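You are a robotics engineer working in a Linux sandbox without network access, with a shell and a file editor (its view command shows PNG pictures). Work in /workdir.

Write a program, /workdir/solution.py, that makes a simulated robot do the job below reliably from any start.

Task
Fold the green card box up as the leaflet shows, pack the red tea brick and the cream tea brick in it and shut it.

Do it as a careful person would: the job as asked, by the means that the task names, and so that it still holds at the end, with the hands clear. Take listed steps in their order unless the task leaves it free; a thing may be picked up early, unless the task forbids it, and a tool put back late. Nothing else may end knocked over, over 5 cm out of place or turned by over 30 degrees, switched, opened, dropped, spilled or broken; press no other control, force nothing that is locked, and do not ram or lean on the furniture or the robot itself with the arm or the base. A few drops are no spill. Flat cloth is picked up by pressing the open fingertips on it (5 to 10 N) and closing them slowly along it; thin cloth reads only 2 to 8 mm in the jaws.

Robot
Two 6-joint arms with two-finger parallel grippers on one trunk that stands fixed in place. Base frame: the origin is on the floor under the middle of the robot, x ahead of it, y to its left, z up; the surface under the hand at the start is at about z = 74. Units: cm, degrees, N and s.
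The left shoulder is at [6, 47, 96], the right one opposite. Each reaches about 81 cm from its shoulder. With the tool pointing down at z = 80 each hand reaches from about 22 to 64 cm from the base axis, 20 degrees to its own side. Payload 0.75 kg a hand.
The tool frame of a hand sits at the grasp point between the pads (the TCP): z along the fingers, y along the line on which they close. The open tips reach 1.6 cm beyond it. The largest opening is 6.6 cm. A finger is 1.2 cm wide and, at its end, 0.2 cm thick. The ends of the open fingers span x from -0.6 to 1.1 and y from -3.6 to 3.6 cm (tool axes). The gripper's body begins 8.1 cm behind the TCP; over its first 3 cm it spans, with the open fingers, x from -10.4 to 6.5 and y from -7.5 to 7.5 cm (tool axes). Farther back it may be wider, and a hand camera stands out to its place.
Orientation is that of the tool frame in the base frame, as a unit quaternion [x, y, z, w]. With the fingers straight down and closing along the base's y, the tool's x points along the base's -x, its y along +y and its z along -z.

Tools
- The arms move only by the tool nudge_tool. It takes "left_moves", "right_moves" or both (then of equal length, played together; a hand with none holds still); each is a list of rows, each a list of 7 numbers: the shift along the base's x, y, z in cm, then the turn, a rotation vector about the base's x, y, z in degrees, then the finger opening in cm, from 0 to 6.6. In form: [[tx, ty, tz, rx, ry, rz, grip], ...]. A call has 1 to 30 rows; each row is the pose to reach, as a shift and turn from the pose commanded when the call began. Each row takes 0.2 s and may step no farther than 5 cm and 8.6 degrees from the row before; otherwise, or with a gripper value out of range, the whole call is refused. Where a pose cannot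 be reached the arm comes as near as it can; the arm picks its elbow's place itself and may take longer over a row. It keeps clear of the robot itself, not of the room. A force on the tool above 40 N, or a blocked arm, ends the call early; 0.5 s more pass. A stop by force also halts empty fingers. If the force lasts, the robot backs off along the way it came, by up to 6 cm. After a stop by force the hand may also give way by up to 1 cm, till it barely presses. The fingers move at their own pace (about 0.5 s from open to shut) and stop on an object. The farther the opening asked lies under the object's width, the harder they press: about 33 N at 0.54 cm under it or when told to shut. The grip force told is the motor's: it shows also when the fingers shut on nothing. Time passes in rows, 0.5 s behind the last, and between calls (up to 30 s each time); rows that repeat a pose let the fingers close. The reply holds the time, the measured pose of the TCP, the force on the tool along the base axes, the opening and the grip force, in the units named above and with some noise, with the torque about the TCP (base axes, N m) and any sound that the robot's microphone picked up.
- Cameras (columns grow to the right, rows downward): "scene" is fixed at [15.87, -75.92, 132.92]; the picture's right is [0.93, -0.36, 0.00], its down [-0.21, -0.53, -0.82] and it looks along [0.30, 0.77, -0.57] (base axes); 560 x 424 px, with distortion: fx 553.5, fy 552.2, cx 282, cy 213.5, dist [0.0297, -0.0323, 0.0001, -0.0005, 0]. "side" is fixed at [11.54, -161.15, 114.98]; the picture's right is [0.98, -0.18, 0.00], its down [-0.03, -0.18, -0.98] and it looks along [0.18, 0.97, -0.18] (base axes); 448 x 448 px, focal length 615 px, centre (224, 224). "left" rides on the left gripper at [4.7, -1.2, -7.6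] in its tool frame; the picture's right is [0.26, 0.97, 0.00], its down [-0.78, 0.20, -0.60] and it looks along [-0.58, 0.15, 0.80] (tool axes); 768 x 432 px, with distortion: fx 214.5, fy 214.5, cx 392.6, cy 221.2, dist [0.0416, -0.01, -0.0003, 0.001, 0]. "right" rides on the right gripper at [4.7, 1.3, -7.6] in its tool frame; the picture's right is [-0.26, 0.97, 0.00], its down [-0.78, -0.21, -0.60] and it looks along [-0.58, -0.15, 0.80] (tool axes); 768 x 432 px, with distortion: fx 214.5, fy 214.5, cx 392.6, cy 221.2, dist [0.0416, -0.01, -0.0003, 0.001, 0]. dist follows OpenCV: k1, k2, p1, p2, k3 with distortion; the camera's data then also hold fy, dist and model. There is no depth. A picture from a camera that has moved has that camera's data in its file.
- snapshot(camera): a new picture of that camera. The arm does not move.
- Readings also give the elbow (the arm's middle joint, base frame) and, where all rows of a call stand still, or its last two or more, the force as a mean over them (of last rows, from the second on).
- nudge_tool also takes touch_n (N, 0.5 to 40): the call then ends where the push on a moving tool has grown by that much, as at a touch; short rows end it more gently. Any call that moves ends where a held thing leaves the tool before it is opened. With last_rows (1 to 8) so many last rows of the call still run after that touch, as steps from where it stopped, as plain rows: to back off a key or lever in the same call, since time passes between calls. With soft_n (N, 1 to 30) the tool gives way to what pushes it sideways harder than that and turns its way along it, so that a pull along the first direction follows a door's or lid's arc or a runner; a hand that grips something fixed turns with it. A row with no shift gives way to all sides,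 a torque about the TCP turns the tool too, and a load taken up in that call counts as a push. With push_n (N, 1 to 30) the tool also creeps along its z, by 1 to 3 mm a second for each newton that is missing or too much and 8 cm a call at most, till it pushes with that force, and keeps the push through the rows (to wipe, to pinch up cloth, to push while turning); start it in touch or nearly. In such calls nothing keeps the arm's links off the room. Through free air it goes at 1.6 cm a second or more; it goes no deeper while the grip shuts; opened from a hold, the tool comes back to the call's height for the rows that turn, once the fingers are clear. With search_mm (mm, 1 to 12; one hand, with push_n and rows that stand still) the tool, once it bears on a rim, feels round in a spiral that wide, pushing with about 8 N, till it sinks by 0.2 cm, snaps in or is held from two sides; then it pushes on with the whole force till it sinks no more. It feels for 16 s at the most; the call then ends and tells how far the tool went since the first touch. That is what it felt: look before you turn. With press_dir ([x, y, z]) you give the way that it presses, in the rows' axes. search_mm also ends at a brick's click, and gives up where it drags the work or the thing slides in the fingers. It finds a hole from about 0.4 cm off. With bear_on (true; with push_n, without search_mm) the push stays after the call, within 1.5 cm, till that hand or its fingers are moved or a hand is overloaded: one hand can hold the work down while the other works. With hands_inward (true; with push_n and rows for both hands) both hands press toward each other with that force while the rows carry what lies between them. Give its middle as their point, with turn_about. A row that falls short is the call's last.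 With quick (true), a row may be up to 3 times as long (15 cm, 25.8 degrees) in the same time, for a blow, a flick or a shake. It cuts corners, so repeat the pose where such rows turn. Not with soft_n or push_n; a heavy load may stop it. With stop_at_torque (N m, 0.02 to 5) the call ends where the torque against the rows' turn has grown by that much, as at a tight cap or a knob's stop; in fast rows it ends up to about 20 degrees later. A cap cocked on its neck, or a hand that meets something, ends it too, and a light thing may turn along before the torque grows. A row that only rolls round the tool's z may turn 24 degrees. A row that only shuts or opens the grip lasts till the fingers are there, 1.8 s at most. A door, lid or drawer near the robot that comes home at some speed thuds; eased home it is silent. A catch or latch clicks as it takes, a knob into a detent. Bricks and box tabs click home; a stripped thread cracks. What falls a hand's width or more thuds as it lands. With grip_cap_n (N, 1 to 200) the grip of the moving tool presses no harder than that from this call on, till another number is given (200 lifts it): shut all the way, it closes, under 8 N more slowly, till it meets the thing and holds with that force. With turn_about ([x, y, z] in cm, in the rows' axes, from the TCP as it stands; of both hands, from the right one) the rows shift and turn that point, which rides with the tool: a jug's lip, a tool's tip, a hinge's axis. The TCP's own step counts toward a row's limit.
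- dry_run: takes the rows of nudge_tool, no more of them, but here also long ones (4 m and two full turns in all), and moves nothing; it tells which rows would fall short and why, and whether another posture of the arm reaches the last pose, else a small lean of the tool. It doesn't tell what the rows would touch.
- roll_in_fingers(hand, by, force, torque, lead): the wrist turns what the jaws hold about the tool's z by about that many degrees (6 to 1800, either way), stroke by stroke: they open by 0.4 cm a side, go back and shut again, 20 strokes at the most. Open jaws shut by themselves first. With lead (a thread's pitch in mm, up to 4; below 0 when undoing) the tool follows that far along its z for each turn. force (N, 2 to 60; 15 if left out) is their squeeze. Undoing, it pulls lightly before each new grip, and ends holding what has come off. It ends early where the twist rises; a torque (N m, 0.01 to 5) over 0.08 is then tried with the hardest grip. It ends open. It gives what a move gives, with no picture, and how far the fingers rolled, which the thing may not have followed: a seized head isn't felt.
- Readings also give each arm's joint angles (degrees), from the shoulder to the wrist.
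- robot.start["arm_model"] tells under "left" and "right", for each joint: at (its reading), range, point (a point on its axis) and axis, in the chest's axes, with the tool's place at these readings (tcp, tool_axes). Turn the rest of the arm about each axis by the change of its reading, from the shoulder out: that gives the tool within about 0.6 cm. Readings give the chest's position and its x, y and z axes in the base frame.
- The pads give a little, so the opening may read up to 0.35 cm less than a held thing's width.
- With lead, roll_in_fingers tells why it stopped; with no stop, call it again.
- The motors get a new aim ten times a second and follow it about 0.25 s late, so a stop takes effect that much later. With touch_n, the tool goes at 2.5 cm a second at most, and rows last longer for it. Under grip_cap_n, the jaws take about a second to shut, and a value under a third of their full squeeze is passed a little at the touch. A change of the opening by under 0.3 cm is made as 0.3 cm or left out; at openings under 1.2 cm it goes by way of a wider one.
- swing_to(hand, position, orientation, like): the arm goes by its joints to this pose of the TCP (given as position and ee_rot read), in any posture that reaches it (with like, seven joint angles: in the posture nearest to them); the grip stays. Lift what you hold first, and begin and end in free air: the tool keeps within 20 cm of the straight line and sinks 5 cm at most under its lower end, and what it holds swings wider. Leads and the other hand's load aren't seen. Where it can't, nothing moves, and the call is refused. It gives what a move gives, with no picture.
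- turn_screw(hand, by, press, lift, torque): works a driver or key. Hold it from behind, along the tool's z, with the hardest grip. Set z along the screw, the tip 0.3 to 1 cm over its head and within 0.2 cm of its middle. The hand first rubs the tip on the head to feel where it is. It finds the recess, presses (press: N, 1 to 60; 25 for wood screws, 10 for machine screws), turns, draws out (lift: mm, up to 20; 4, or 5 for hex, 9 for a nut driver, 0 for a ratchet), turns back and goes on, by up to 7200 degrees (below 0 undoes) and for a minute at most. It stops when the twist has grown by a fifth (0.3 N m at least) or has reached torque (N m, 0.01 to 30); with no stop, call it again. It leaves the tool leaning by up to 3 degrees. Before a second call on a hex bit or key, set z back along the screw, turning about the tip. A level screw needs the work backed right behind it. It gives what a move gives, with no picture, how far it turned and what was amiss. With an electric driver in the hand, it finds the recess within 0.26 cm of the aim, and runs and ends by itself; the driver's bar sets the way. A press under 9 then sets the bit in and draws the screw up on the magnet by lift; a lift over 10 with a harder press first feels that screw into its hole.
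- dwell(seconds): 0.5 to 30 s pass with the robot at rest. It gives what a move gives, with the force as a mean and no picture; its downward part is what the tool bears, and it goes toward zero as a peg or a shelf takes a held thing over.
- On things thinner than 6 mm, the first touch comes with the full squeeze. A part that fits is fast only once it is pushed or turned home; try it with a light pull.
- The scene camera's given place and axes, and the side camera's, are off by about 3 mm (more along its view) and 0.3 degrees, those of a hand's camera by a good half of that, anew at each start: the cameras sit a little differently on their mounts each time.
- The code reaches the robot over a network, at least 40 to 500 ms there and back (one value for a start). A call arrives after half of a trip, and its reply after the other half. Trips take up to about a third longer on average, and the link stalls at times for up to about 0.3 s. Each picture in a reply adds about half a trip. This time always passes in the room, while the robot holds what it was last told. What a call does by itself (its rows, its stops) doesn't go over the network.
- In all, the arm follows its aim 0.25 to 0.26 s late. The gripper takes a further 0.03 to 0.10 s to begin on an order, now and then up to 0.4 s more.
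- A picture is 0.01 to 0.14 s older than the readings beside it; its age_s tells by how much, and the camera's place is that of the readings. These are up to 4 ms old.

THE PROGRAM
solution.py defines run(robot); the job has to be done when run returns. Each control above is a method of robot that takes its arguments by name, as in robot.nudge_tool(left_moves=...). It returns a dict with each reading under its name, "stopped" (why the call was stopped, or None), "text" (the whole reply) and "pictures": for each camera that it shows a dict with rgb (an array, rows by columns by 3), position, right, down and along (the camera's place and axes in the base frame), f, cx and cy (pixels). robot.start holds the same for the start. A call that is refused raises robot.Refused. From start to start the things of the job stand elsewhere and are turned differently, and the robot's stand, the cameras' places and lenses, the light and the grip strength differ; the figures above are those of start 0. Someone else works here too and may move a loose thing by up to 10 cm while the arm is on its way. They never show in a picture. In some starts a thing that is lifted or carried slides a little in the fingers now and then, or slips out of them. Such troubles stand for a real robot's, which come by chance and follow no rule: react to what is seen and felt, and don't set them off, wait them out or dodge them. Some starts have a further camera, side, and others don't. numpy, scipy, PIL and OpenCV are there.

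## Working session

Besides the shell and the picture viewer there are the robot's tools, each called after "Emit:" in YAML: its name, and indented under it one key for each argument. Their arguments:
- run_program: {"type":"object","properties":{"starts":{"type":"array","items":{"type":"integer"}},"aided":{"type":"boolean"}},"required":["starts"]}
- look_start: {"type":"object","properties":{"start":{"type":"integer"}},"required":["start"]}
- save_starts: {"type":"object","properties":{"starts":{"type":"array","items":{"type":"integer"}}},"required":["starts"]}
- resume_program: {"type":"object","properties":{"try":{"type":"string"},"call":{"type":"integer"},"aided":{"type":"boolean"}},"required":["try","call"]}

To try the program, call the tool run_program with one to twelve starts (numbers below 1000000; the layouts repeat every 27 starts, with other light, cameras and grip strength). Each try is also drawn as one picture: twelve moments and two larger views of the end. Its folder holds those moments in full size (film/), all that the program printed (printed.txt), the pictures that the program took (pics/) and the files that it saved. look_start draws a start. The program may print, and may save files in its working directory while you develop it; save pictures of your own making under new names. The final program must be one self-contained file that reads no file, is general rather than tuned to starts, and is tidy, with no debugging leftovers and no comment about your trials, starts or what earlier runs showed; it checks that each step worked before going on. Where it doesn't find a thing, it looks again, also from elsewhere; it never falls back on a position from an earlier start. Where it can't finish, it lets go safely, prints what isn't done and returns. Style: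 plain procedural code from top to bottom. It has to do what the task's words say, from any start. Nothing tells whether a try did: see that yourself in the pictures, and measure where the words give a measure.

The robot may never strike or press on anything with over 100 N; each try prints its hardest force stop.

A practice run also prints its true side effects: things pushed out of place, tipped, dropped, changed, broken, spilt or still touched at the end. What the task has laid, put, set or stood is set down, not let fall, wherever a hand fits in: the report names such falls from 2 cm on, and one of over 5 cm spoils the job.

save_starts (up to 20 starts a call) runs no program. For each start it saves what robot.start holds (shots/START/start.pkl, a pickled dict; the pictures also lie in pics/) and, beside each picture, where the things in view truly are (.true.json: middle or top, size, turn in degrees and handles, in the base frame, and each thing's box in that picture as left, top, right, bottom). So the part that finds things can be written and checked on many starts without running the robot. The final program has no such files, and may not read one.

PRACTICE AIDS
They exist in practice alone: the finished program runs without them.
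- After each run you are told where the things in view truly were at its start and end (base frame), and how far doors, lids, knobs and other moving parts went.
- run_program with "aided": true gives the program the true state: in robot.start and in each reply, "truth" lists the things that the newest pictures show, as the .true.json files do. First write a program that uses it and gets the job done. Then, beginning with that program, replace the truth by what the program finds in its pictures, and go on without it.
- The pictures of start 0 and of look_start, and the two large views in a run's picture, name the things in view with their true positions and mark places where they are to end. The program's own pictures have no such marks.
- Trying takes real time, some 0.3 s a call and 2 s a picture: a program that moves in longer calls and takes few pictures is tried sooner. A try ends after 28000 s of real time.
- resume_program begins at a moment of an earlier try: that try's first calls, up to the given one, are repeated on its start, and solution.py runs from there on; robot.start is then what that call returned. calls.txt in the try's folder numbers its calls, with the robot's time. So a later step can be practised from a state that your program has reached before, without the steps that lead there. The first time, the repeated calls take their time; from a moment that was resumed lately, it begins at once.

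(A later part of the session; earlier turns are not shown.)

```bash
cd /workdir && cat src/30_box.py src/40_see.py
```

```text
# ---------------------------------------------------------------- the box

CARD = 0.27


def both_sides(half):
    return half + [(u, -v) for u, v in reversed(half)]


# name: panel it hangs on, a point of its crease, the crease's axis, its outline on the flat blank
PANELS = {
    'base': (None, None, None, both_sides([(-6.9, 7.68), (6.92, 7.68)])),
    'front': ('base', (6.92, 0), (0, -1), both_sides([(6.92, 7.7), (11.02, 7.7)])),
    'top': ('front', (11.02, 0), (0, -1), both_sides([(11.02, 7.7), (11.3, 7.7), (11.3, 7.35), (11.7, 7.35)])),
    'inner': ('top', (11.7, 0), (0, -1),
              both_sides([(11.7, 7.35), (15.75, 7.1), (15.75, 5.9), (16.05, 5.8), (16.05, 2.6), (15.75, 2.5)])),
    'back': ('base', (-6.9, 0), (0, 1), both_sides([(-11.01, 7.65), (-6.9, 7.65)])),
    'lid': ('back', (-11.01, 0), (0, 1), both_sides([(-23.8, 7.25), (-11.01, 7.25)])),
    'flap': ('lid', (-23.8, 0), (0, 1), both_sides([(-27.0, 5.55), (-23.8, 6.7)]))}
SIGN = {'+': 1, '-': -1}
for tag, sign in SIGN.items():
    for name, parent, crease, axis, outline in (
            ('side', 'base', (0, 7.65), (sign, 0), [(-6.57, 7.65), (-6.57, 11.8), (6.57, 11.8), (6.57, 7.65)]),
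            ('front ear', 'side' + tag, (6.57, 7.65), (0, -1),
             [(6.57, 8.0), (6.57, 11.6), (10.2, 11.6), (12.05, 10.55), (12.05, 8.0)]),
            ('back ear', 'side' + tag, (-6.57, 7.65), (0, 1),
             [(-11.32, 7.95), (-11.32, 10.55), (-9.3, 11.6), (-6.57, 11.6), (-6.57, 7.95)]),
            ('wing', 'lid', (-11.01, 7.2), (sign, 0),
             [(-23.0, 7.2), (-21.75, 10.55), (-15.1, 10.55), (-13.8, 9.9), (-12.7, 9.1), (-11.9, 8.27), (-11.45, 7.2)])):
        PANELS[name + tag] = (parent, (crease[0], sign * crease[1]), axis, [(u, sign * v) for u, v in outline][::sign])
NAMES = list(PANELS)
ANGLE = {name: 2 + k for k, name in enumerate(NAMES) if k}
SLOTS = [[(6.27, sign * 2.4), (6.67, sign * 2.4), (6.67, sign * 6.0), (6.27, sign * 6.0)][::sign] for sign in (1, -1)]


def panel_frames(state):
    """For each panel the turn and shift that take (u, v, 0) of the flat blank to its place."""
    turns, shifts = [turn(EZ * state[2])], [np.array([state[0], state[1], TABLE + CARD / 2])]
    for name in NAMES[1:]:
        parent, crease, axis, _ = PANELS[name]
        k, crease = NAMES.index(parent), np.array([*crease, 0.0])
        fold = turn(np.array([*axis, 0.0]) * state[ANGLE[name]])
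        shifts.append(shifts[k] + turns[k] @ (crease - fold @ crease))
        turns.append(turns[k] @ fold)
    return np.array(turns), np.array(shifts)


def state_with(angles):
    state = X.copy()
    for crease in angles:
        state[ANGLE[crease]] = angles[crease]
    return state


def on_panel(name, spot, angles=()):
    """A spot of the flat blank where it would be with some creases at other angles, and its panel's axes."""
    turns, shifts = panel_frames(state_with(angles))
    k = NAMES.index(name)
    return turns[k] @ [*spot, 0] + shifts[k], turns[k]


def at(u, v, h):
    """A place given from the middle of the box's base."""
    return np.array([X[0], X[1], TABLE]) + toward(u, v, h)


def toward(u, v, h):
    return turn(EZ * X[2]) @ np.array([u, v, h], float)


def inside(outline, points):
    a = np.array(outline)
    b = np.roll(a, -1, 0)
    x, y = points[:, :1], points[:, 1:2]
    rise = np.where(b[:, 1] == a[:, 1], 1e-9, b[:, 1] - a[:, 1])
    crossed = ((a[:, 1] > y) != (b[:, 1] > y)) & (x < a[:, 0] + (y - a[:, 1]) * (b[:, 0] - a[:, 0]) / rise)
    return crossed.sum(1) % 2 == 1


def hangs_on(name, other):
    return name is not None and (name == other or hangs_on(PANELS[name][0], other))


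def borders(name):
    """The straight pieces of a panel's outline: their starts, their runs, and which of them are creases."""
    outlines = [np.array(outline) for outline in [PANELS[name][3]] + (SLOTS if name == 'base' else [])]
    starts = np.vstack(outlines)
    runs = np.vstack([np.roll(outline, -1, 0) - outline for outline in outlines])
    beyond = starts + runs / 2 + 0.08 * runs[:, ::-1] * [-1, 1] / np.linalg.norm(runs, axis=1, keepdims=True)
    joined = [PANELS[other][3] for other in NAMES if PANELS[other][0] == name or PANELS[name][0] == other]
    return starts, runs, np.any([inside(outline, beyond) for outline in joined], axis=0)


def edge_points(step=0.45):
    """Points along all outlines, on both faces of the card: their panel, their place on it, the outline's direction."""
    rows = []
    for k, (starts, runs, _) in enumerate(BORDERS):
        for start, run in zip(starts, runs):
            count = int(np.linalg.norm(run) / step)
            rows += [[k, *(start + run * (n + 0.5) / count), face * CARD / 2, *unit(run), 0]
                     for n in range(count) for face in (1, -1)]
    rows = np.array(rows)
    return rows[:, 0].astype(int), rows[:, 1:4], rows[:, 4:]


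def outline_points(state):
    turns, shifts = panel_frames(state)
    return np.einsum('nij,nj->ni', turns[EDGE_PANEL], EDGE_POINT) + shifts[EDGE_PANEL]


def cast(frames, eye, rays):
    """How far rays from an eye go till they meet the card, and whether they meet green there: cut edges are brown."""
    far, green = np.full(len(rays), np.inf), np.zeros(len(rays), bool)
    for own, shift, (starts, runs, creases) in zip(*frames, BORDERS):
        origin, d = (eye - shift) @ own, rays @ own + 1e-9
        w = starts - origin[:2]
        det = d[:, :1] * runs[:, 1] - d[:, 1:2] * runs[:, 0]
        t, f = (w[:, 0] * runs[:, 1] - w[:, 1] * runs[:, 0]) / det, (w[:, 0] * d[:, 1:2] - w[:, 1] * d[:, :1]) / det
        crosses = (f >= 0) & (f < 1) & (t > 0)
        face = (np.sign(origin[2]) * CARD / 2 - origin[2]) / d[:, 2:]
        on_face = (face > 0) & ((crosses & (t > face)).sum(1, keepdims=True) % 2 == 1)
        hits = np.hstack([np.where(crosses & (np.abs(origin[2] + t * d[:, 2:]) <= CARD / 2), t, np.inf),
                          np.where(on_face, face, np.inf)])
        nearer = hits.min(1) < far
        far[nearer], green[nearer] = hits.min(1)[nearer], np.r_[creases, True][hits[nearer].argmin(1)]
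    return far, green


BORDERS = [borders(name) for name in NAMES]
EDGE_PANEL, EDGE_POINT, EDGE_RUN = edge_points()
MOVED_BY = np.array([[hangs_on(name, other) for other in NAMES[1:]] for name in NAMES])
# ---------------------------------------------------------------- seeing

# the outline of a fingertip in tool axes, from the inner face of the finger
FINGERTIP = np.array([(1.2, 0.75, 0.0), (0.9, 0.0, 1.6), (-0.13, 0.0, 1.6), (-0.58, 0.1, 0.0)])


def take(name):
    picture = NOW['robot'].snapshot(camera=name)['pictures'][name]
    return make_view(name, picture)


def make_view(name, picture):
    """A picture with its camera's data and with the arms' readings."""
    left, _, right = np.linalg.svd(np.column_stack([picture['right'], picture['down'], picture['along']]))
    smooth = cv2.GaussianBlur(picture['rgb'].astype('f4'), (0, 0), 0.7)
    green = (smooth[..., 1] - 0.5 * (smooth[..., 0] + smooth[..., 2])) / (smooth[..., 1] + 12)
    view = dict(name=name, rgb=picture['rgb'], green=green, place=np.array(picture['position'], float), axes=left @ right,
                focal=np.array([picture['f'], picture.get('fy', picture['f'])]), middle=np.array([picture['cx'], picture['cy']]),
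                dist=picture.get('dist', np.zeros(5)), joints={hand: read_joints(hand) for hand in HANDS},
                opening=NOW['reply'].get(name + '_grip_width'))
    view['hidden'] = robot_mask(view)
    return view


def camera_pose(view, state):
    """The camera's true place and axes, and how it moves with each unknown (turn in rad, shift at the origin)."""
    name, place, M = view['name'], view['place'], view['axes']
    moves = np.zeros((6, len(state)))
    if name in HANDS:
        p0, M0 = chain(name, view['joints'][name])[:2]
        p1, M1, axis, point = chain(name, view['joints'][name] + state[OFFSET[name]])
        place, M = p1 + M1 @ M0.T @ (place - p0), M1 @ M0.T @ M
        moves[:, OFFSET[name]] = np.vstack([axis.T, np.cross(point, axis).T]) * RAD
    mount = state[MOUNT[name]]
    moves[:, MOUNT[name]] = np.block([[np.zeros((3, 3)), M * RAD], [M, np.cross(place, M.T).T * RAD]])
    if len(state) > len(X):
        moves[:, len(X):] = moves[:, MOUNT[name]]
        mount = mount + state[len(X):]
    return place + M @ mount[:3], M @ turn(mount[3:]), moves


def project(view, camera, points):
    d = (points - camera[0]) @ camera[1]
    x, y = d[..., 0] / np.maximum(d[..., 2], 1e-3), d[..., 1] / np.maximum(d[..., 2], 1e-3)
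    k1, k2, p1, p2, k3 = view['dist']
    r2 = np.minimum(x * x + y * y, 4.6)
    bulge = 1 + k1 * r2 + k2 * r2 ** 2 + k3 * r2 ** 3
    return view['middle'] + view['focal'] * np.stack([x * bulge + 2 * p1 * x * y + p2 * (r2 + 2 * x * x),
                                                      y * bulge + p1 * (r2 + 2 * y * y) + 2 * p2 * x * y], -1)


def block(xs, ys, zs):
    return [(x, y, z) for x in xs for y in ys for z in zs]


def hand_hulls(grip):
    """Corners of convex pieces that hold the fingers and the gripper's body, in tool axes."""
    hulls = []
    for side in (1, -1):
        cuts = [block(xs, side * (grip / 2 + np.array(ys)), [z]) for z, xs, ys in (
            (1.5, (-0.15, 1.05), (-0.08, 0.15)), (-4.0, (-1.3, 2.3), (0.15, 2.2)),
            (-5.2, (-1.5, 3.05), (0.15, 2.6)), (-8.3, (-1.6, 3.05), (0.2, 2.7)))]
        hulls += [cuts[0] + cuts[1], cuts[1] + cuts[2] + cuts[3]]
    hulls += [block((-3.0, 3.0), (-7.5, 7.5), (-8.1, -11.0)), block((-3.0, 3.0), (-4.0, 4.0), (-11.0, -20.0)),
              block((-10.4, -3.0), (-2.5, 2.5), (-8.6, -14.5)), block((3.0, 6.5), (-2.8, 2.8), (-7.4, -12.0))]
    return [np.array(hull) for hull in hulls]


def robot_mask(view):
    """Where the robot's own parts may be in the picture."""
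    camera, hulls = camera_pose(view, X), [np.array(block((-15, PLATE[0]), (-58, 58), (78, PLATE[1])))]
    for hand in HANDS:
        p, M, _, point = chain(hand, view['joints'][hand] + X[OFFSET[hand]])
        pieces = [p + hull @ M.T for hull in hand_hulls(opening(hand))]
        cube = np.array(block(*[(-3.0, 3.0)] * 3))
        links = [np.vstack([a + cube, b + cube]) for a, b in (point[1:3], point[2:4])]
        hulls += pieces[:4] if hand == view['name'] else pieces + links
    mask = np.zeros(view['green'].shape, 'u1')
    for hull in hulls:
        i, j = np.triu_indices(len(hull), 1)
        f = np.linspace(0, 1, 7)[:, None, None]
        points = (hull[i] * (1 - f) + hull[j] * f).reshape(-1, 3)
        points = points[(points - camera[0]) @ camera[1][:, 2] > 0.3]
        if len(points) > 2:
            cv2.fillConvexPoly(mask, cv2.convexHull(np.clip(project(view, camera, points), -3000, 3000).astype('i4')), 1)
    return cv2.dilate(mask, np.ones((9, 9), 'u1'))


def in_sight(view, camera, points):
    """Pixels of some points, and which of them lie in the picture clear of the robot."""
    pixels = project(view, camera, points)
    seen = ((points - camera[0]) @ camera[1][:, 2] > 1.5) & (pixels > 3).all(1)
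    seen &= (pixels < np.array(view['green'].shape[::-1]) - 4).all(1)
    seen[seen] = view['hidden'][pixels[seen, 1].astype(int), pixels[seen, 0].astype(int)] == 0
    return pixels, seen


def edges_in_view(view, state, panels):
    """Where the green of some panels should end in a picture: panel, pixel, normal, and its change with each unknown."""
    camera, frames = camera_pose(view, state), panel_frames(state)
    points = outline_points(state)
    pixels, seen = in_sight(view, camera, points)
    index = np.flatnonzero(seen & panels[EDGE_PANEL])
    panel, points, pixels = EDGE_PANEL[index], points[index], pixels[index]
    rays, run = points - camera[0], np.einsum('nij,nj->ni', frames[0][panel], EDGE_RUN[index])
    slope = (project(view, camera, points[:, None] + 0.01 * np.eye(3)) - pixels[:, None]) / 0.01
    normal = np.einsum('ni,nij->nj', run, slope)[:, ::-1] * [-1, 1]
    normal /= np.linalg.norm(normal, axis=1, keepdims=True) + 1e-9
    pull = np.einsum('nij,nj->ni', slope, normal)
    pixel_aside = pull / (pull ** 2).sum(1, keepdims=True)
    far, green = (part.reshape(2, -1) for part in
                  cast(frames, camera[0], np.vstack([rays - 0.3 * pixel_aside, rays + 0.3 * pixel_aside])))
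    way = green[0].astype(int) - green[1]
    seen = (way != 0) & (far.max(0) > 0.985)
    wide = 1.5 * (way[:, None] * pixel_aside)[seen]
    green = cast(frames, camera[0], np.vstack([rays[seen] - wide, rays[seen] + wide]))[1].reshape(2, -1)
    seen[seen] = green[0] & ~green[1]
    moves = -camera[2]
    moves[3:5, :2] = np.eye(2)
    moves[:, 2] = np.r_[EZ, np.cross(frames[1][0], EZ)] * RAD
    for name, own, shift in list(zip(NAMES, *frames))[1:]:
        axis = own @ [*PANELS[name][2], 0]
        moves[:, ANGLE[name]] = np.r_[axis, np.cross(shift + own @ [*PANELS[name][1], 0], axis)] * RAD
    pull = (pull * way[:, None])[seen]
    change = np.hstack([np.cross(points[seen], pull), pull]) @ moves
    change[:, 3:17] *= MOVED_BY[panel[seen]]
    return panel[seen], pixels[seen], (normal * way[:, None])[seen], change


def find_edges(view, pixels, normal, reach):
    """How far along each normal the green ends, and whether it does so within reach."""
    step = 0.5 if reach.max() < 12 else 1.0
    k = round(1.5 / step)
    along = np.arange(-reach.max() - 2.5, reach.max() + 2.6, step)
    line = (pixels[:, None] + along[None, :, None] * normal[:, None]).astype('f4')
    green = cv2.remap(view['green'], line[..., 0], line[..., 1], cv2.INTER_LINEAR, borderMode=cv2.BORDER_REPLICATE)
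    hidden = cv2.remap(view['hidden'], line[..., 0], line[..., 1], cv2.INTER_NEAREST, borderValue=1) > 0
    fall, along = green[:, :-2 * k] - green[:, 2 * k:], along[k:-k]
    fall[hidden[:, :-2 * k] | hidden[:, 2 * k:]] = 0
    peak = (fall >= np.roll(fall, 1, 1)) & (fall > np.roll(fall, -1, 1)) & (fall > 0.05) & (green[:, :-2 * k] > 0.075)
    score = np.where(peak & (np.abs(along) <= reach[:, None]), np.minimum(fall, 0.125), 0)
    score *= np.exp(-0.7 * (along / reach[:, None]) ** 2)
    best, rows = np.clip(score.argmax(1), 1, len(along) - 2), np.arange(len(pixels))
    a, b, c = fall[rows, best - 1], fall[rows, best], fall[rows, best + 1]
    return along[best] + step * np.clip(0.5 * (a - c) / np.minimum(a - 2 * b + c, -1e-6), -0.5, 0.5), score[rows, best] > 0


def robust_step(change, offset, found, spread, weight, moved):
    """The step that explains the offsets best, heeding stray ones little, and how much is known after it."""
    step = np.zeros(len(weight))
    for _ in range(4):
        trust = found / (1 + ((offset - change @ step) / spread) ** 2) ** 2 / (2 * spread) ** 2
        info = change.T @ (trust[:, None] * change) + weight
        step = np.linalg.solve(info, change.T @ (trust * offset) - weight @ moved)
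    return step, info


def fit(view, guess, panels, doubts):
    """Fits some panels' edges to a picture, seeking them as widely as the doubts ask.

    Gives the state, its covariance, and for each panel how many edge points were met and how many sought."""
    prior = np.r_[X, np.zeros(6)]
    cov = np.diag(np.r_[np.zeros(len(X)), [0.03] * 3, [0.08] * 3] ** 2)
    cov[:len(X), :len(X)] = COV
    weight = np.linalg.inv(cov)
    state, info = np.r_[guess, np.zeros(6)], weight
    for share in (1, 0.6, 0.35, 0.2, 0.1, 0, 0):
        panel, pixels, normal, change = edges_in_view(view, state, panels)
        if len(panel) < 10:
            return guess, COV, np.zeros(len(NAMES)), np.ones(len(NAMES))
        known = change[:, :len(X)]
        reach = np.clip(2.2 * share * np.sqrt(((known @ doubts) * known).sum(1)), 3, 50)
        offset, found = find_edges(view, pixels, normal, reach)
        step, info = robust_step(change, offset, found, np.maximum(reach / 4, 0.6), weight, state - prior)
        state = state + step
    met = found & (np.abs(offset - change @ step) < 1.2)
    return (state[:len(X)], np.linalg.inv(info)[:len(X), :len(X)],
            np.bincount(panel[met], minlength=len(NAMES)), np.bincount(panel, minlength=len(NAMES)))


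def scan(view, state, k, others):
    """The angle of the k-th crease that fits a picture best, while some other creases are in doubt too."""
    spread = np.sqrt(np.diag(COV)[3:17])
    angles = np.arange(max(X[3 + k] - 3 * spread[k], 0), min(X[3 + k] + 3 * spread[k], 125), 2.5)
    state, scores = state.copy(), []
    for angle in angles:
        state[3 + k] = angle
        _, pixels, normal, change = edges_in_view(view, state, MOVED_BY[:, k])
        reach = np.minimum(2.5 + np.abs(change[:, 3 + k]) + np.abs(change[:, 3:17]) @ (spread * others), 30)
        offset, found = find_edges(view, pixels, normal, reach) if len(pixels) else (0, 0)
        scores.append(np.sum(found * (1.5 - (offset / reach) ** 2) - 0.5) - 2 * ((angle - X[3 + k]) / spread[k]) ** 2)
    return angles[np.argmax(scores)] if scores else X[3 + k]


def match(view, guess, doubts):
    """Fits the panels whose place is known well, and then finds the others, from the base outward."""
    loose = np.diag(COV)[3:17] > 6 ** 2
    scale = np.ones(len(X))
    scale[3:17][loose] = 5 / np.sqrt(np.diag(doubts)[3:17][loose])
    doubts = doubts * scale * scale[:, None]
    result = fit(view, guess, ~MOVED_BY[:, loose].any(1), doubts)
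    if loose.any():
        state = result[0].copy()
        for k in np.flatnonzero(loose):
            loose[k] = False
            state[3 + k] = scan(view, state, k, loose)
        result = fit(view, state, np.ones(len(NAMES), bool), doubts * 0.5)
    return result


def merit(result):
    return 1.5 * result[2].sum() - 0.5 * result[3].sum()


def accept(result):
    good = result[2].sum() > max(0.55 * result[3].sum(), 25)
    if good:
        X[:], COV[:] = result[0], (result[1] + result[1].T) / 2
    NOW['fit'] = result[2], result[3]
    return good


def update(view, tries=5):
    """Improves what is known by a picture, if the model fits it."""
    chance, spread, results = np.random.default_rng(0), np.linalg.cholesky(COV), []
    for k in range(tries):
        guess = X + (spread @ chance.normal(size=len(X)) if k else 0)
        guess[3:17] = X[3:17]
        results.append(match(view, guess, COV))
        if results[-1][2].sum() > 0.8 * results[-1][3].sum():
            break
    return accept(max(results, key=merit))


def sight_fingertips(view):
    """Learns how a hand's camera sits on its mount from the outline of the open fingertips in a picture."""
    hand, mount = view['name'], MOUNT[view['name']]
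    dark = dict(green=0.5 - cv2.GaussianBlur(view['rgb'].mean(2).astype('f4'), (0, 0), 0.7) / 510, hidden=0 * view['hidden'])
    p, M = chain(hand, view['joints'][hand] + X[OFFSET[hand]])[:2]
    f = np.linspace(0.2, 0.8, 6)[:, None, None]
    corners = np.array([(FINGERTIP + EY * view['opening'] / 2) * [1, side, 1] for side in (1, -1)])
    points = p + np.vstack([ends[:-1] * (1 - f) + ends[1:] * f for ends in corners]).reshape(-1, 3) @ M.T
    run = np.vstack([np.diff(ends, axis=0) * side + 0 * f for ends, side in zip(corners, (1, -1))]).reshape(-1, 3) @ M.T
    state, weight = X.copy(), np.linalg.inv(COV)
    for reach in (12, 7, 4, 3):
        camera = camera_pose(view, state)
        pixels = project(view, camera, points)
        slope = (project(view, camera, points[:, None] + 0.01 * np.eye(3)) - pixels[:, None]) / 0.01
        normal = np.einsum('ni,nij->nj', run, slope)[:, ::-1] * [-1, 1]
        normal /= np.linalg.norm(normal, axis=1, keepdims=True)
        pull, change = np.einsum('nij,nj->ni', slope, normal), np.zeros((len(points), len(X)))
        change[:, mount] = -np.hstack([np.cross(points, pull), pull]) @ camera[2][:, mount]
        offset, found = find_edges(dark, pixels, normal, np.full(len(points), float(reach)))
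        step, info = robust_step(change, offset, found, reach / 4, weight, state - X)
        state = state + step
    NOW['tips']=offset - change @ step,found
    if (found & (np.abs(offset - change @ step) < 1)).mean() > 0.7:
        X[:], COV[:] = state, np.linalg.inv((info + info.T) / 2)


def doubt(index, by):
    """Allows for a change in part of the state."""
    index = np.arange(len(X))[index]
    COV[index, index] += np.square(by)


# ---------------------------------------------------------------- finding things on the table

CELL = 0.5


def level_cells(middle, half, height, cell=CELL):
    steps = np.arange(-half, half + cell / 2, cell)
    x, y = np.meshgrid(middle[0] + steps, middle[1] + steps)
    return np.stack([x, y, np.full_like(x, height)], -1)


def from_above(view, image, cells):
    """A picture laid onto level cells, and which of these it shows."""
    pixels, seen = in_sight(view, camera_pose(view, X), cells.reshape(-1, 3))
    pixels = pixels.reshape(*cells.shape[:2], 2).astype('f4')
    return cv2.remap(image, pixels[..., 0], pixels[..., 1], cv2.INTER_LINEAR), seen.reshape(cells.shape[:2])


def matches(image, cells, pattern, angles):
    """For each angle the best fit of a pattern, turned about its middle, to an image on cells: score, x, y, angle."""
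    half, rows = len(pattern) // 2, []
    for angle in angles:
        turned = cv2.warpAffine(pattern, cv2.getRotationMatrix2D((half, half), -float(angle), 1), pattern.shape)
        _, score, _, (column, row) = cv2.minMaxLoc(cv2.matchTemplate(image, turned, cv2.TM_CCORR))
        rows.append([score, *cells[row + half, column + half, :2], angle])
    return np.array(rows)


def find_box(view, distance, angle):
    """Seeks the box's outline in a picture, up to some distance and angle from where it is thought to be."""
    eye, near, wide = camera_pose(view, X)[0], level_cells(X, 32, TABLE), level_cells(X, 32 + distance, TABLE)
    shape = np.isfinite(cast(panel_frames(X), eye, near.reshape(-1, 3) - eye)[0]).reshape(near.shape[:2]).astype('f4')
    green, seen = from_above(view, np.clip((view['green'] - 0.13) / 0.06, -1, 1) * (view['rgb'].max(2) > 45), wide)
    found = matches((green * seen).astype('f4'), wide, shape - cv2.GaussianBlur(shape, (0, 0), 3),
                    np.arange(-angle, angle, 3))
    peaks = found[found[:, 0] >= maximum_filter1d(found[:, 0], 9)]
    before, results = (X.copy(), COV.copy()), []
    COV[:3], COV[:, :3] = 0, 0
    doubt(slice(0, 3), (1.5, 1.5, 3))
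    for _, x, y, change in peaks[np.argsort(-peaks[:, 0])][:3]:
        X[:3] = x, y, wrap(before[0][2] + change)
        results.append(match(view, X, COV))
    X[:], COV[:] = before
    return accept(max(results, key=merit))
```

```bash
cd /workdir && cat src/42_find.py src/45_room.py src/50_moves.py
```

```text
def brick_print(cell):
    """What a brick's top looks like: a frame and lettering on its ground."""
    x, y, _ = np.abs(level_cells((0, 0), 6, 0, 0.05)).transpose(2, 0, 1)
    ink = (np.abs(np.maximum(x - 4.0, y - 1.68)) < 0.08) + 0.3 * ((x < 2.2) & (y < 1.1))
    picture = cv2.GaussianBlur((0.5 * ((x < 4.5) & (y < 2.2)) - ink).astype('f4'), (0, 0), 16 * cell)
    picture = picture[::round(cell / 0.05), ::round(cell / 0.05)]
    picture = picture - cv2.GaussianBlur(picture, (0, 0), 3)
    return picture / np.abs(picture).sum()


def find_brick(view, colour, middle, half, cell, under=0.0):
    """The place near some middle that looks most like a brick of a colour: score, x, y and angle."""
    rgb, cells = view['rgb'].astype('f4') + 20, level_cells(middle, half + 6, TABLE + BRICK[2] + under, cell)
    red = rgb[..., 0] / rgb[..., 1]
    image, seen = from_above(view, np.log(red if colour == 'red' else rgb[..., 2]), cells)
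    tint = cv2.blur(from_above(view, red, cells)[0], (round(2 / cell),) * 2)
    detail = cv2.GaussianBlur(image, (0, 0), 0.7) - cv2.GaussianBlur(image, (0, 0), 3)
    detail *= (seen & ((tint > 1.25) if colour == 'red' else (tint > 0.8) & (tint < 1.3))) / (
        cv2.GaussianBlur(np.abs(detail), (0, 0), 5) + 0.012)
    found = matches(detail, cells, brick_print(cell), np.arange(0, 180, 40 * cell))
    angle = found[found[:, 0].argmax(), 3]
    found = matches(detail, cells, brick_print(cell), angle + np.linspace(-30, 30, 7) * cell)
    return found[found[:, 0].argmax()]


def map_table(views):
    """Notes the table's near edge, and the places on it where something other than the card stands."""
    cells = level_cells((45, 0), 55, TABLE)
    count, light, marked = np.zeros((3, *cells.shape[:2]))
    for view in views:
        grey, seen = from_above(view, view['rgb'].mean(2).astype('f4') + 10, cells)
        seen = cv2.erode((seen & (np.linalg.norm(cells - view['place'], axis=2) < 75)).astype('u1'), np.ones((5, 5)))
        count += seen
        light += seen * (from_above(view, view['green'], cells)[0] < 0.12)
        marked += seen * (np.abs(grey / cv2.GaussianBlur(grey, (0, 0), 1.5) - 1) > 0.05)
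    card = np.isfinite(cast(panel_frames(X), at(0, 0, 1e4), cells.reshape(-1, 3) - at(0, 0, 1e4))[0]).reshape(count.shape)
    known = (count > 0) & (cv2.dilate(card.astype('u1'), np.ones((9, 9))) == 0)
    points, vote = cells[known], np.where(light[known] > count[known] / 2, 1, -1)
    edges = []
    for azimuth in range(-80, 81):
        depth = points @ heading(azimuth)
        sums = np.bincount((depth[depth > 0] / CELL).astype(int), vote[depth > 0], 200)
        step = np.correlate(sums, np.r_[-np.ones(8), np.ones(8)])
        edges.append((step.max(), azimuth, (step.argmax() + 8) * CELL))
    _, azimuth, distance = max(edges)
    NOW['edge'] = heading(azimuth), distance
    NOW['things'] = points[(marked[known] > count[known] / 2) & (on_table(points) > 3) | (vote < 0) & (on_table(points) > 3), :2]
    NOW['bare'] = points[vote > 0, :2]


def on_table(points):
    """How far some points lie beyond the table's near edge."""
    return points @ NOW['edge'][0] - NOW['edge'][1]
# ---------------------------------------------------------------- keeping clear

PLATE = np.array([17.0, 83.0])  # how far ahead and how high the robot's own stand reaches
BODY = np.array([[(-1.5, -4.0, -8.1), (3.0, 4.0, -4.5)], [(-3.0, -7.5, -11.0), (3.0, 7.5, -8.1)],
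                 [(-3.0, -4.0, -23.0), (3.0, 4.0, -11.0)], [(-10.4, -2.5, -14.5), (-3.0, 2.5, -8.6)],
                 [(3.0, -2.8, -12.0), (6.5, 2.8, -7.4)]])
BODY_POINTS = np.array([point for low, high in BODY for point in block(*np.linspace(low, high, 3).T)])
SHUT_FINGERS = np.array([[(-0.5, -1.0, -1.0), (1.4, 1.0, 0.5)], [(-1.0, -1.8, -3.0), (2.1, 1.8, -1.0)],
                         [(-1.4, -2.5, -8.1), (3.0, 2.5, -3.0)]])


def gap_to_body(pose, points, boxes=BODY):
    """How far the nearest of some points is from a gripper's body."""
    local = ((points - pose[0]) @ pose[1])[:, None]
    return np.linalg.norm(local - np.clip(local, boxes[:, 0], boxes[:, 1]), axis=2).min(initial=99)


def raised_card(angles=()):
    """Points along the edges of the card that stand up from the table, with some creases at other angles."""
    points = outline_points(state_with(angles))[::3]
    return points[points[:, 2] > TABLE + 1]


def forearm(hand, pose):
    return np.linspace(*chain(hand, joints(hand, *pose[:2]))[3][2:4], 7)


def gap_between(hand, pose, other_pose):
    """How far apart the two arms are."""
    poses = {hand: pose, other(hand): other_pose}
    bodies = [poses[name][0] + BODY_POINTS @ poses[name][1].T for name in HANDS]
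    links = [forearm(name, poses[name]) for name in HANDS]
    return min(np.linalg.norm(links[0][:, None] - links[1], axis=2).min() - 7,
               *(min(gap_to_body(poses[name], bodies[1 - k]), gap_to_body(poses[name], links[1 - k]) - 3.5)
                 for k, name in enumerate(HANDS)))


def other(hand):
    return HANDS[1 - HANDS.index(hand)]


def room(hand, way, other_way=()):
    """What a way has to spare, in cm or in pairs of degrees; below 0 it will not do."""
    points = np.vstack([p + BODY_POINTS @ M.T for p, M, *_ in way])
    spare = [margin(hand, way) / 2, np.linalg.norm(np.maximum(points[:, ::2] - PLATE, 0), axis=1).min() - 1.8,
             points[:, 2].min() - TABLE - 0.8]
    if min(spare) > 0:
        spare += [gap_between(hand, pose, other_pose) - 2.5 for pose in way for other_pose in other_way]
    return min(spare)
# ---------------------------------------------------------------- simple moves

TIP = np.array([0.35, 0.0, 1.74])  # the fingers' ends in tool axes, when shut
EYE = np.array([4.7, 0.0, -7.6])
SIGHT = np.array([-0.34, 0.0, 0.94])
SAFE = TABLE + 14


def tip_of(side, grip):
    """The end of one finger's inner face, in tool axes."""
    return TIP + EY * side * grip / 2


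def own_way(hand, p):
    """The azimuth from a hand's shoulder to a place."""
    d = p - ARM[hand]['shoulder']
    return np.arctan2(d[1], d[0]) / RAD


def rise(hand, height=SAFE):
    """Draws the hand up, and back toward its shoulder as far as its reach asks."""
    p, M, _ = aimed(hand)
    if p[2] < height:
        goal = np.array([p[0], p[1], height])
        while joints(hand, goal, M)[2] < JOINT_LOW[2]:
            goal = goal - heading(own_way(hand, goal)) * 0.5
        go(hand, goal, push=(0, 0, 0), pace=2.5)


def park(hand):
    rise(hand)
    side = 1 if hand == 'left' else -1
    p = np.array([30, 30 * side, TABLE + 24])
    swing(hand, p, leaning(own_way(hand, p), 0), 6.6)


def look_at(hand, target, distance, skew=0, roll=0, tilt=0):
    """Brings a hand's camera over a place, leaning as far as its reach asks, and takes a picture."""
    while tilt < 60:
        M = leaning(own_way(hand, target) + skew, tilt, roll)
        p = target - M @ (EYE + SIGHT * distance)
        p[2] = max(p[2], TABLE + 8)
        if margin(hand, [(p, M)]) > 3:
            break
        tilt += 3
    swing(hand, p, M, 6.6)
    return take(hand)




def drag(hand, spot, goal):
    """Presses the fingertips on a spot of the flat card and draws it to a goal."""
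    M = leaning(own_way(hand, spot), 0)
    while margin(hand, [(p - M @ TIP, M) for p in (spot, goal)]) < 3 and M[2, 2] < -0.7:
        M = turn(np.cross(heading(own_way(hand, spot)), EZ) * 4) @ M
    ARM[hand]['spot'] = TIP
    swing(hand, spot - M @ TIP + EZ * 5, M, 3.0)
    go(hand, spot - M @ TIP, push=-EZ * 6)
    go(hand, goal - M @ TIP, push=-EZ * 6 + unit(goal - spot) * 2, pace=1.0)
    go(hand, push=(0, 0, 0), rest=0)
    shift(hand, EZ * 6)
```

```bash
cd /workdir && cat src/60_fold.py src/62_ears.py src/65_carry.py
```

```text
# ---------------------------------------------------------------- folding panels that lie on the table

# panel: the middle of its crease, the way out to its edge, its width
STRIPS = {'flap': ((-23.8, 0), (-1, 0), 3.2), 'inner': ((11.36, 0), (1, 0), 4.39)}
for tag, sign in SIGN.items():
    STRIPS['side' + tag] = ((0, sign * 7.65), (0, sign), 4.15)
    STRIPS['wing' + tag] = ((-18.4, sign * 7.2), (0, sign), 3.35)
MOST_LEAN = 42


def ray(angle):
    return np.array([np.cos(angle * RAD), np.sin(angle * RAD)])


def slope(name):
    """The angle between a panel and the table."""
    return sum(X[ANGLE[part]] for part in (('front', 'top', 'inner') if name == 'inner' else (name,)))


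def across(out, lean, style):
    """Tool axes with the jaws across a crease. The fingers lean inward, and tilt along the crease as the style says."""
    (cos, sin), (flip, tilt) = ray(lean), style
    opens = out * cos + EZ * sin
    return turn(opens * tilt) @ axes(out * sin - EZ * cos, flip * opens)


def corner(style):
    """How much lower than the middle of a tilted fingertip its corner lies."""
    return 0.5 * abs(np.sin(style[1] * RAD))


def straddle(name, style, inset, lean, grip, lift=0.0):
    """Tool pose with one fingertip on the card inside a crease and the other, leaning up from it, outside."""
    (u, v), out, _ = STRIPS[name]
    out = toward(*out, 0)
    M = across(out, lean, style)
    height = CARD + lift + 0.2 * max(np.sin(lean * RAD), 0)
    return at(u, v, height) - out * inset - M @ tip_of(-style[0], grip) - across(out, lean, (1, 0))[:, 2] * corner(style), M, grip


def astride(name, style, angle, radius, grip):
    """Tool pose with the fingers on either face of a panel, their tips at a radius from its crease."""
    (u, v), out, _ = STRIPS[name]
    out, (cos, sin) = toward(*out, 0), ray(angle)
    M = across(out, angle - 90, style)
    return at(u, v, CARD / 2) + (out * cos + EZ * sin) * (radius + corner(style)) - M @ TIP, M, grip


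def best_style(hand, way_for):
    """The way round of the jaws and the least tilt that leave a way room enough: that room, and the style."""
    best = None
    for tilt in (0, 10, -10, 18, -18, 25, -25, 32, -32):
        for flip in (1, -1):
            spare = min(room(hand, way_for((flip, tilt))), 1.5) - 0.02 * abs(tilt)
            best = (spare, (flip, tilt)) if best is None or spare > best[0] else best
        if best[0] > 1.3 - 0.02 * abs(tilt):
            break
    return best


def fingertip(hand, side):
    p, M = tool(hand)
    return p + M @ tip_of(side, opening(hand))


def feel_flat_edge(hand, name, style, inset, grip):
    """Rolls on the outer fingertip, which stands on the table, till the inner one lands. Gives that lean."""
    lean, lowest = -(CARD / grip) / RAD - 3, np.inf
    for _ in range(9):
        ARM[hand]['spot'] = tip_of(0, grip)
        go(hand, *straddle(name, style, inset, lean, grip, -CARD - grip * np.sin(lean * RAD)), push=-EZ * 6)
        height = fingertip(hand, style[0])[2]
        if height > lowest + 0.025:
            break
        lean, lowest = lean + 1, min(lowest, height)
    return lean - max(height - lowest, 0) / grip / RAD


def prise(hand, name, style):
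    """Grips from the card inside the crease to the panel's edge, and turns the hand up about the inner fingertip."""
    (u, v), out, width = STRIPS[name]
    out, rest, flip = toward(*out, 0), slope(name), style[0]
    flat = rest < 4
    inset = min(5.8 - width * np.cos(rest * RAD), 1.2 + rest / 16, 2.4)
    lean, span = -5.5 if flat else -1, inset + width * np.cos(rest * RAD)
    go(hand, *straddle(name, style, inset, lean, span + 0.7, width * np.sin(rest * RAD) + 0.9), pace=2.0)
    settle(hand)
    if flat:
        lean = feel_flat_edge(hand, name, style, inset, span + 0.7)
    ARM[hand]['spot'] = tip_of(-flip, span)
    go(hand, *straddle(name, style, inset, lean, span + 0.7), push=-EZ * 3, rest=0)
    go(hand, push=-EZ * 16, rest=0)
    lean -= 0.45
    go(hand, *straddle(name, style, inset, lean, span - 0.2)[:2], width - 1.4, push=-EZ * 17 - out * 3,
       grip_cap_n=14 if rest < 20 else 12)
    caught=(opening(hand), round(fingertip(hand,flip)[2]-fingertip(hand,-flip)[2],2))
    follow(hand, [(*straddle(name, style, inset, lean + (MOST_LEAN - lean) * f, span - 0.2 + (width - span) * f)[:2], None)
                  for f in np.linspace(0, 1, 10)[1:]], spin=6)
    note(hand, f'prise {name} rest {rest:.0f} a {inset:.1f} lean {lean:.1f} span {span:.2f} got {caught}->{opening(hand)} f {NOW["reply"][hand+"_finger_force"]}', name)
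    inset = (at(u, v, 0) - fingertip(hand, -flip)) @ out
    follow(hand, [straddle(name, style, inset, lean, grip) for lean, grip in
                  zip(np.linspace(MOST_LEAN, 30, 5), np.linspace(opening(hand), 6.2, 5))],
           push=-EZ * 5, grip_cap_n=200, rest=0)
    follow(hand, [straddle(name, style, inset, 30, 6.2, 0.5)], push=(0, 0, 0), rest=0)
    follow(hand, [straddle(name, style, inset, 30, 6.2, 5), over(name, style)], pace=2.0, spin=7)


def over(name, style):
    return straddle(name, style, 3.0, 0, 6.6, 6)


def bending(name, style, inset, angle):
    """Tool pose with one fingertip planted inside a crease and the other on the panel's outer face."""
    radius, (cos, sin) = 0.62 * min(STRIPS[name][2], inset), ray(angle)
    span, height = inset + radius * cos + sin * CARD / 2, radius * sin - (1 + cos) * CARD / 2
    return straddle(name, style, inset, np.arctan2(height, span) / RAD, min(np.hypot(span, height), 6.6))


def bend(hand, name, style, goal):
    """Turns a raised panel on about its crease, well past upright, since it springs back."""
    rest, width = slope(name), STRIPS[name][2]
    inset = min(width + 0.6, 5.9 - width * np.cos(rest * RAD))
    go(hand, *straddle(name, style, inset, 5, 6.6, 4), pace=2.0)
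    settle(hand, 0.2)
    ARM[hand]['spot'] = tip_of(-style[0], 4)
    go(hand, *straddle(name, style, inset, 5, 6.6), push=-EZ * 3, rest=0)
    go(hand, push=-EZ * 14, rest=0)
    follow(hand, [bending(name, style, inset, angle) for angle in np.linspace(rest, goal, 14)], push=-EZ * 18, rest=3)
    note(hand, f'bend {name} rest {rest:.0f} g {opening(hand)} f {NOW["reply"][hand+"_finger_force"]} tips {local(fingertip(hand,-style[0]))} {local(fingertip(hand,style[0]))} want {goal}', name)
    NOW['robot'].dwell(seconds=10)
    follow(hand, [bending(name, style, inset, angle) for angle in np.linspace(goal, 0.6 * goal - 5, 6)[1:]]
           + [straddle(name, style, inset, 12, 6.6)], push=-EZ * 5, rest=0)
    go(hand, *straddle(name, style, inset, 12, 6.6, 0.5), push=(0, 0, 0), rest=0)
    follow(hand, [straddle(name, style, inset, 12, 6.6, 4.5), over(name, style)], pace=2.0, spin=7)


def strip_way(name, style):
    return [straddle(name, style, inset, lean, 5) for inset, lean in ((1.2, -5), (1.2, 20), (2.7, MOST_LEAN), (4.2, 30))]


def fold_strip(hand, name, goal, enough):
    """Bends a panel up to an angle, so that it springs back to no less than enough."""
    style = best_style(hand, lambda style: strip_way(name, style))[1]
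    rise(hand, TABLE + 9)
    swing(hand, *over(name, style))
    for attempt in range(9):
        look(hand)
        if slope(name) >= enough or attempt == 8:
            return
        if slope(name) < 36:
            prise(hand, name, style)
        else:
            bend(hand, name, style, goal)

# ---------------------------------------------------------------- holding the card down, folding the ears

PIN_SPOTS = {'right': [(13.5, 0), (14, -5.5), (14, 5.5), (9, -4), (2, -1)],
             'left': [(-2, 0), (-9, 0), (-14, 0), (-14, 5), (-20, 0)]}


def plan_pin(hand, spots, other_way):
    """The best way for a hand to press its shut fingers on one of some spots while the other works: room and pose."""
    best, card = (-np.inf, None), raised_card()
    for k, (u, v) in enumerate(spots):
        for tilt in range(0, 43, 6):
            for roll in (0, 155, -155, 90, -90):
                M = leaning(own_way(hand, at(u, v, 0)), tilt, roll)
                p = at(u, v, CARD + 0.5 * np.sin(tilt * RAD) * abs(np.cos(roll * RAD))) - M @ TIP
                most = min(1.5, margin(hand, [(p, M), (p - M[:, 2] * 6, M)]) / 2 - 1) - 0.1 * k - 0.005 * tilt
                if most > best[0]:
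                    spare = min(most, room(hand, [(p, M)], other_way),
                                3 * gap_to_body((p, M), card, np.vstack([BODY, SHUT_FINGERS])) - 1)
                    best = (spare, (p, M, 0.0)) if spare > best[0] else best
    return best


def pin(hand, pose, force):
    p, M, grip = pose
    rise(hand, TABLE + 10)
    swing(hand, p - M[:, 2] * 3 + EZ * 6, M, grip)
    ARM[hand]['spot'] = TIP
    follow(hand, [(p - M[:, 2] * 3 + EZ * 2, M, grip), (p + EZ * 0.5, M, grip)], pace=2.0, rest=0)
    go(hand, p, push=-EZ * force)


def unpin(hand):
    go(hand, push=(0, 0, 0), rest=0)
    shift(hand, EZ * 6 - aimed(hand)[1][:, 2] * 4, pace=2.0)


def pinching(name, spot, along, flip, grip, angles, back=0.0):
    """Tool pose with the fingers on either face of a panel; spot and along are given on the flat blank."""
    place, own = on_panel(name, spot, angles)
    M = axes(own @ [*along, 0], flip * own[:, 2])
    return place - M @ (TIP + EZ * back), M, grip


def on_ear(name, style, angle, grip, back=0.0):
    (u, v), (flip, lean) = PANELS[name][1], style
    along = ray(lean)[::-1] * np.sign([u, -v])
    return pinching(name, (u + 3.0 * np.sign(u), 10.0 * np.sign(v)), along, flip, grip, {name: angle}, back)


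def plan_ear(name):
    """Which hand folds an ear, how, and where the other one holds the card down; first comes the room it has."""
    plans = []
    for hand in HANDS:
        for style in [(flip, lean) for lean in (0, 8, -8, 16, -16) for flip in (1, -1)]:
            way = [on_ear(name, style, angle, 0) for angle in range(0, 151, 30)] + [on_ear(name, style, 0, 0, 5)]
            plans.append((min(room(hand, way), 2) - 0.02 * abs(style[1]), hand, style, way))
    plans = sorted(plans, key=lambda plan: -plan[0])[:3]
    for k, (spare, hand, style, way) in enumerate(plans):
        pin_spare, pose = plan_pin(other(hand), PIN_SPOTS[other(hand)], way) if spare > 0 else (spare, None)
        plans[k] = min(spare, pin_spare), hand, style, pose
    return max(plans, key=lambda plan: plan[0])


def fold_ear(hand, name, style, goal, seconds=10):
    """Pinches an ear from above and rolls it round its crease."""
    rest = X[ANGLE[name]]
    rise(hand, TABLE + 9)
    swing(hand, *on_ear(name, style, rest, 2.4, 5))
    go(hand, *on_ear(name, style, rest, 2.4, 2.2))
    settle(hand, 0.2)
    go(hand, *on_ear(name, style, rest, 2.4))
    go(hand, grip=0)
    caught=opening(hand)
    follow(hand, [on_ear(name, style, angle, 0) for angle in np.linspace(rest, goal, 20)[1:]], spin=8, rest=4)
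    note(hand, f'ear {name} got {caught}->{opening(hand)} want {goal}', name); tell(hand)
    NOW['robot'].dwell(seconds=seconds)
    back = 0.62 * goal - 3
    follow(hand, [on_ear(name, style, angle, 0) for angle in np.linspace(goal, back, 9)[1:]], spin=8, rest=0)
    go(hand, grip=2.4)
    go(hand, *on_ear(name, style, back, 2.4, 5), pace=2.0)
# ---------------------------------------------------------------- moving the box

def with_box_at(pose, function, *arguments):
    """What a function would give if the box stood at another pose."""
    own = X[:3].copy()
    X[:3] = pose
    result = function(*arguments)
    X[:3] = own
    return result


def slide(hand, name, goal):
    """Takes the box by a raised side and slides it to another pose."""
    angle, start = X[ANGLE[name]], X[:3].copy()
    count = int(max(np.linalg.norm(goal[:2] - start[:2]) / 1.5, abs(goal[2] - start[2]) / 5)) + 2
    poses = np.linspace(start, goal, count)
    style = best_style(hand, lambda style: [with_box_at(pose, astride, name, style, angle, 1.8, 0) for pose in poses])[1]
    rise(hand, TABLE + 8)
    swing(hand, *astride(name, style, angle, 7, 3))
    settle(hand, 0.3)
    go(hand, *astride(name, style, angle, 1.8, 3))
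    go(hand, grip=0)
    follow(hand, [with_box_at(pose, astride, name, style, angle, 1.8, 0) for pose in poses[1:]])
    X[:3] = goal
    go(hand, grip=3)
    go(hand, *astride(name, style, angle, 7, 3), pace=2.0)
```

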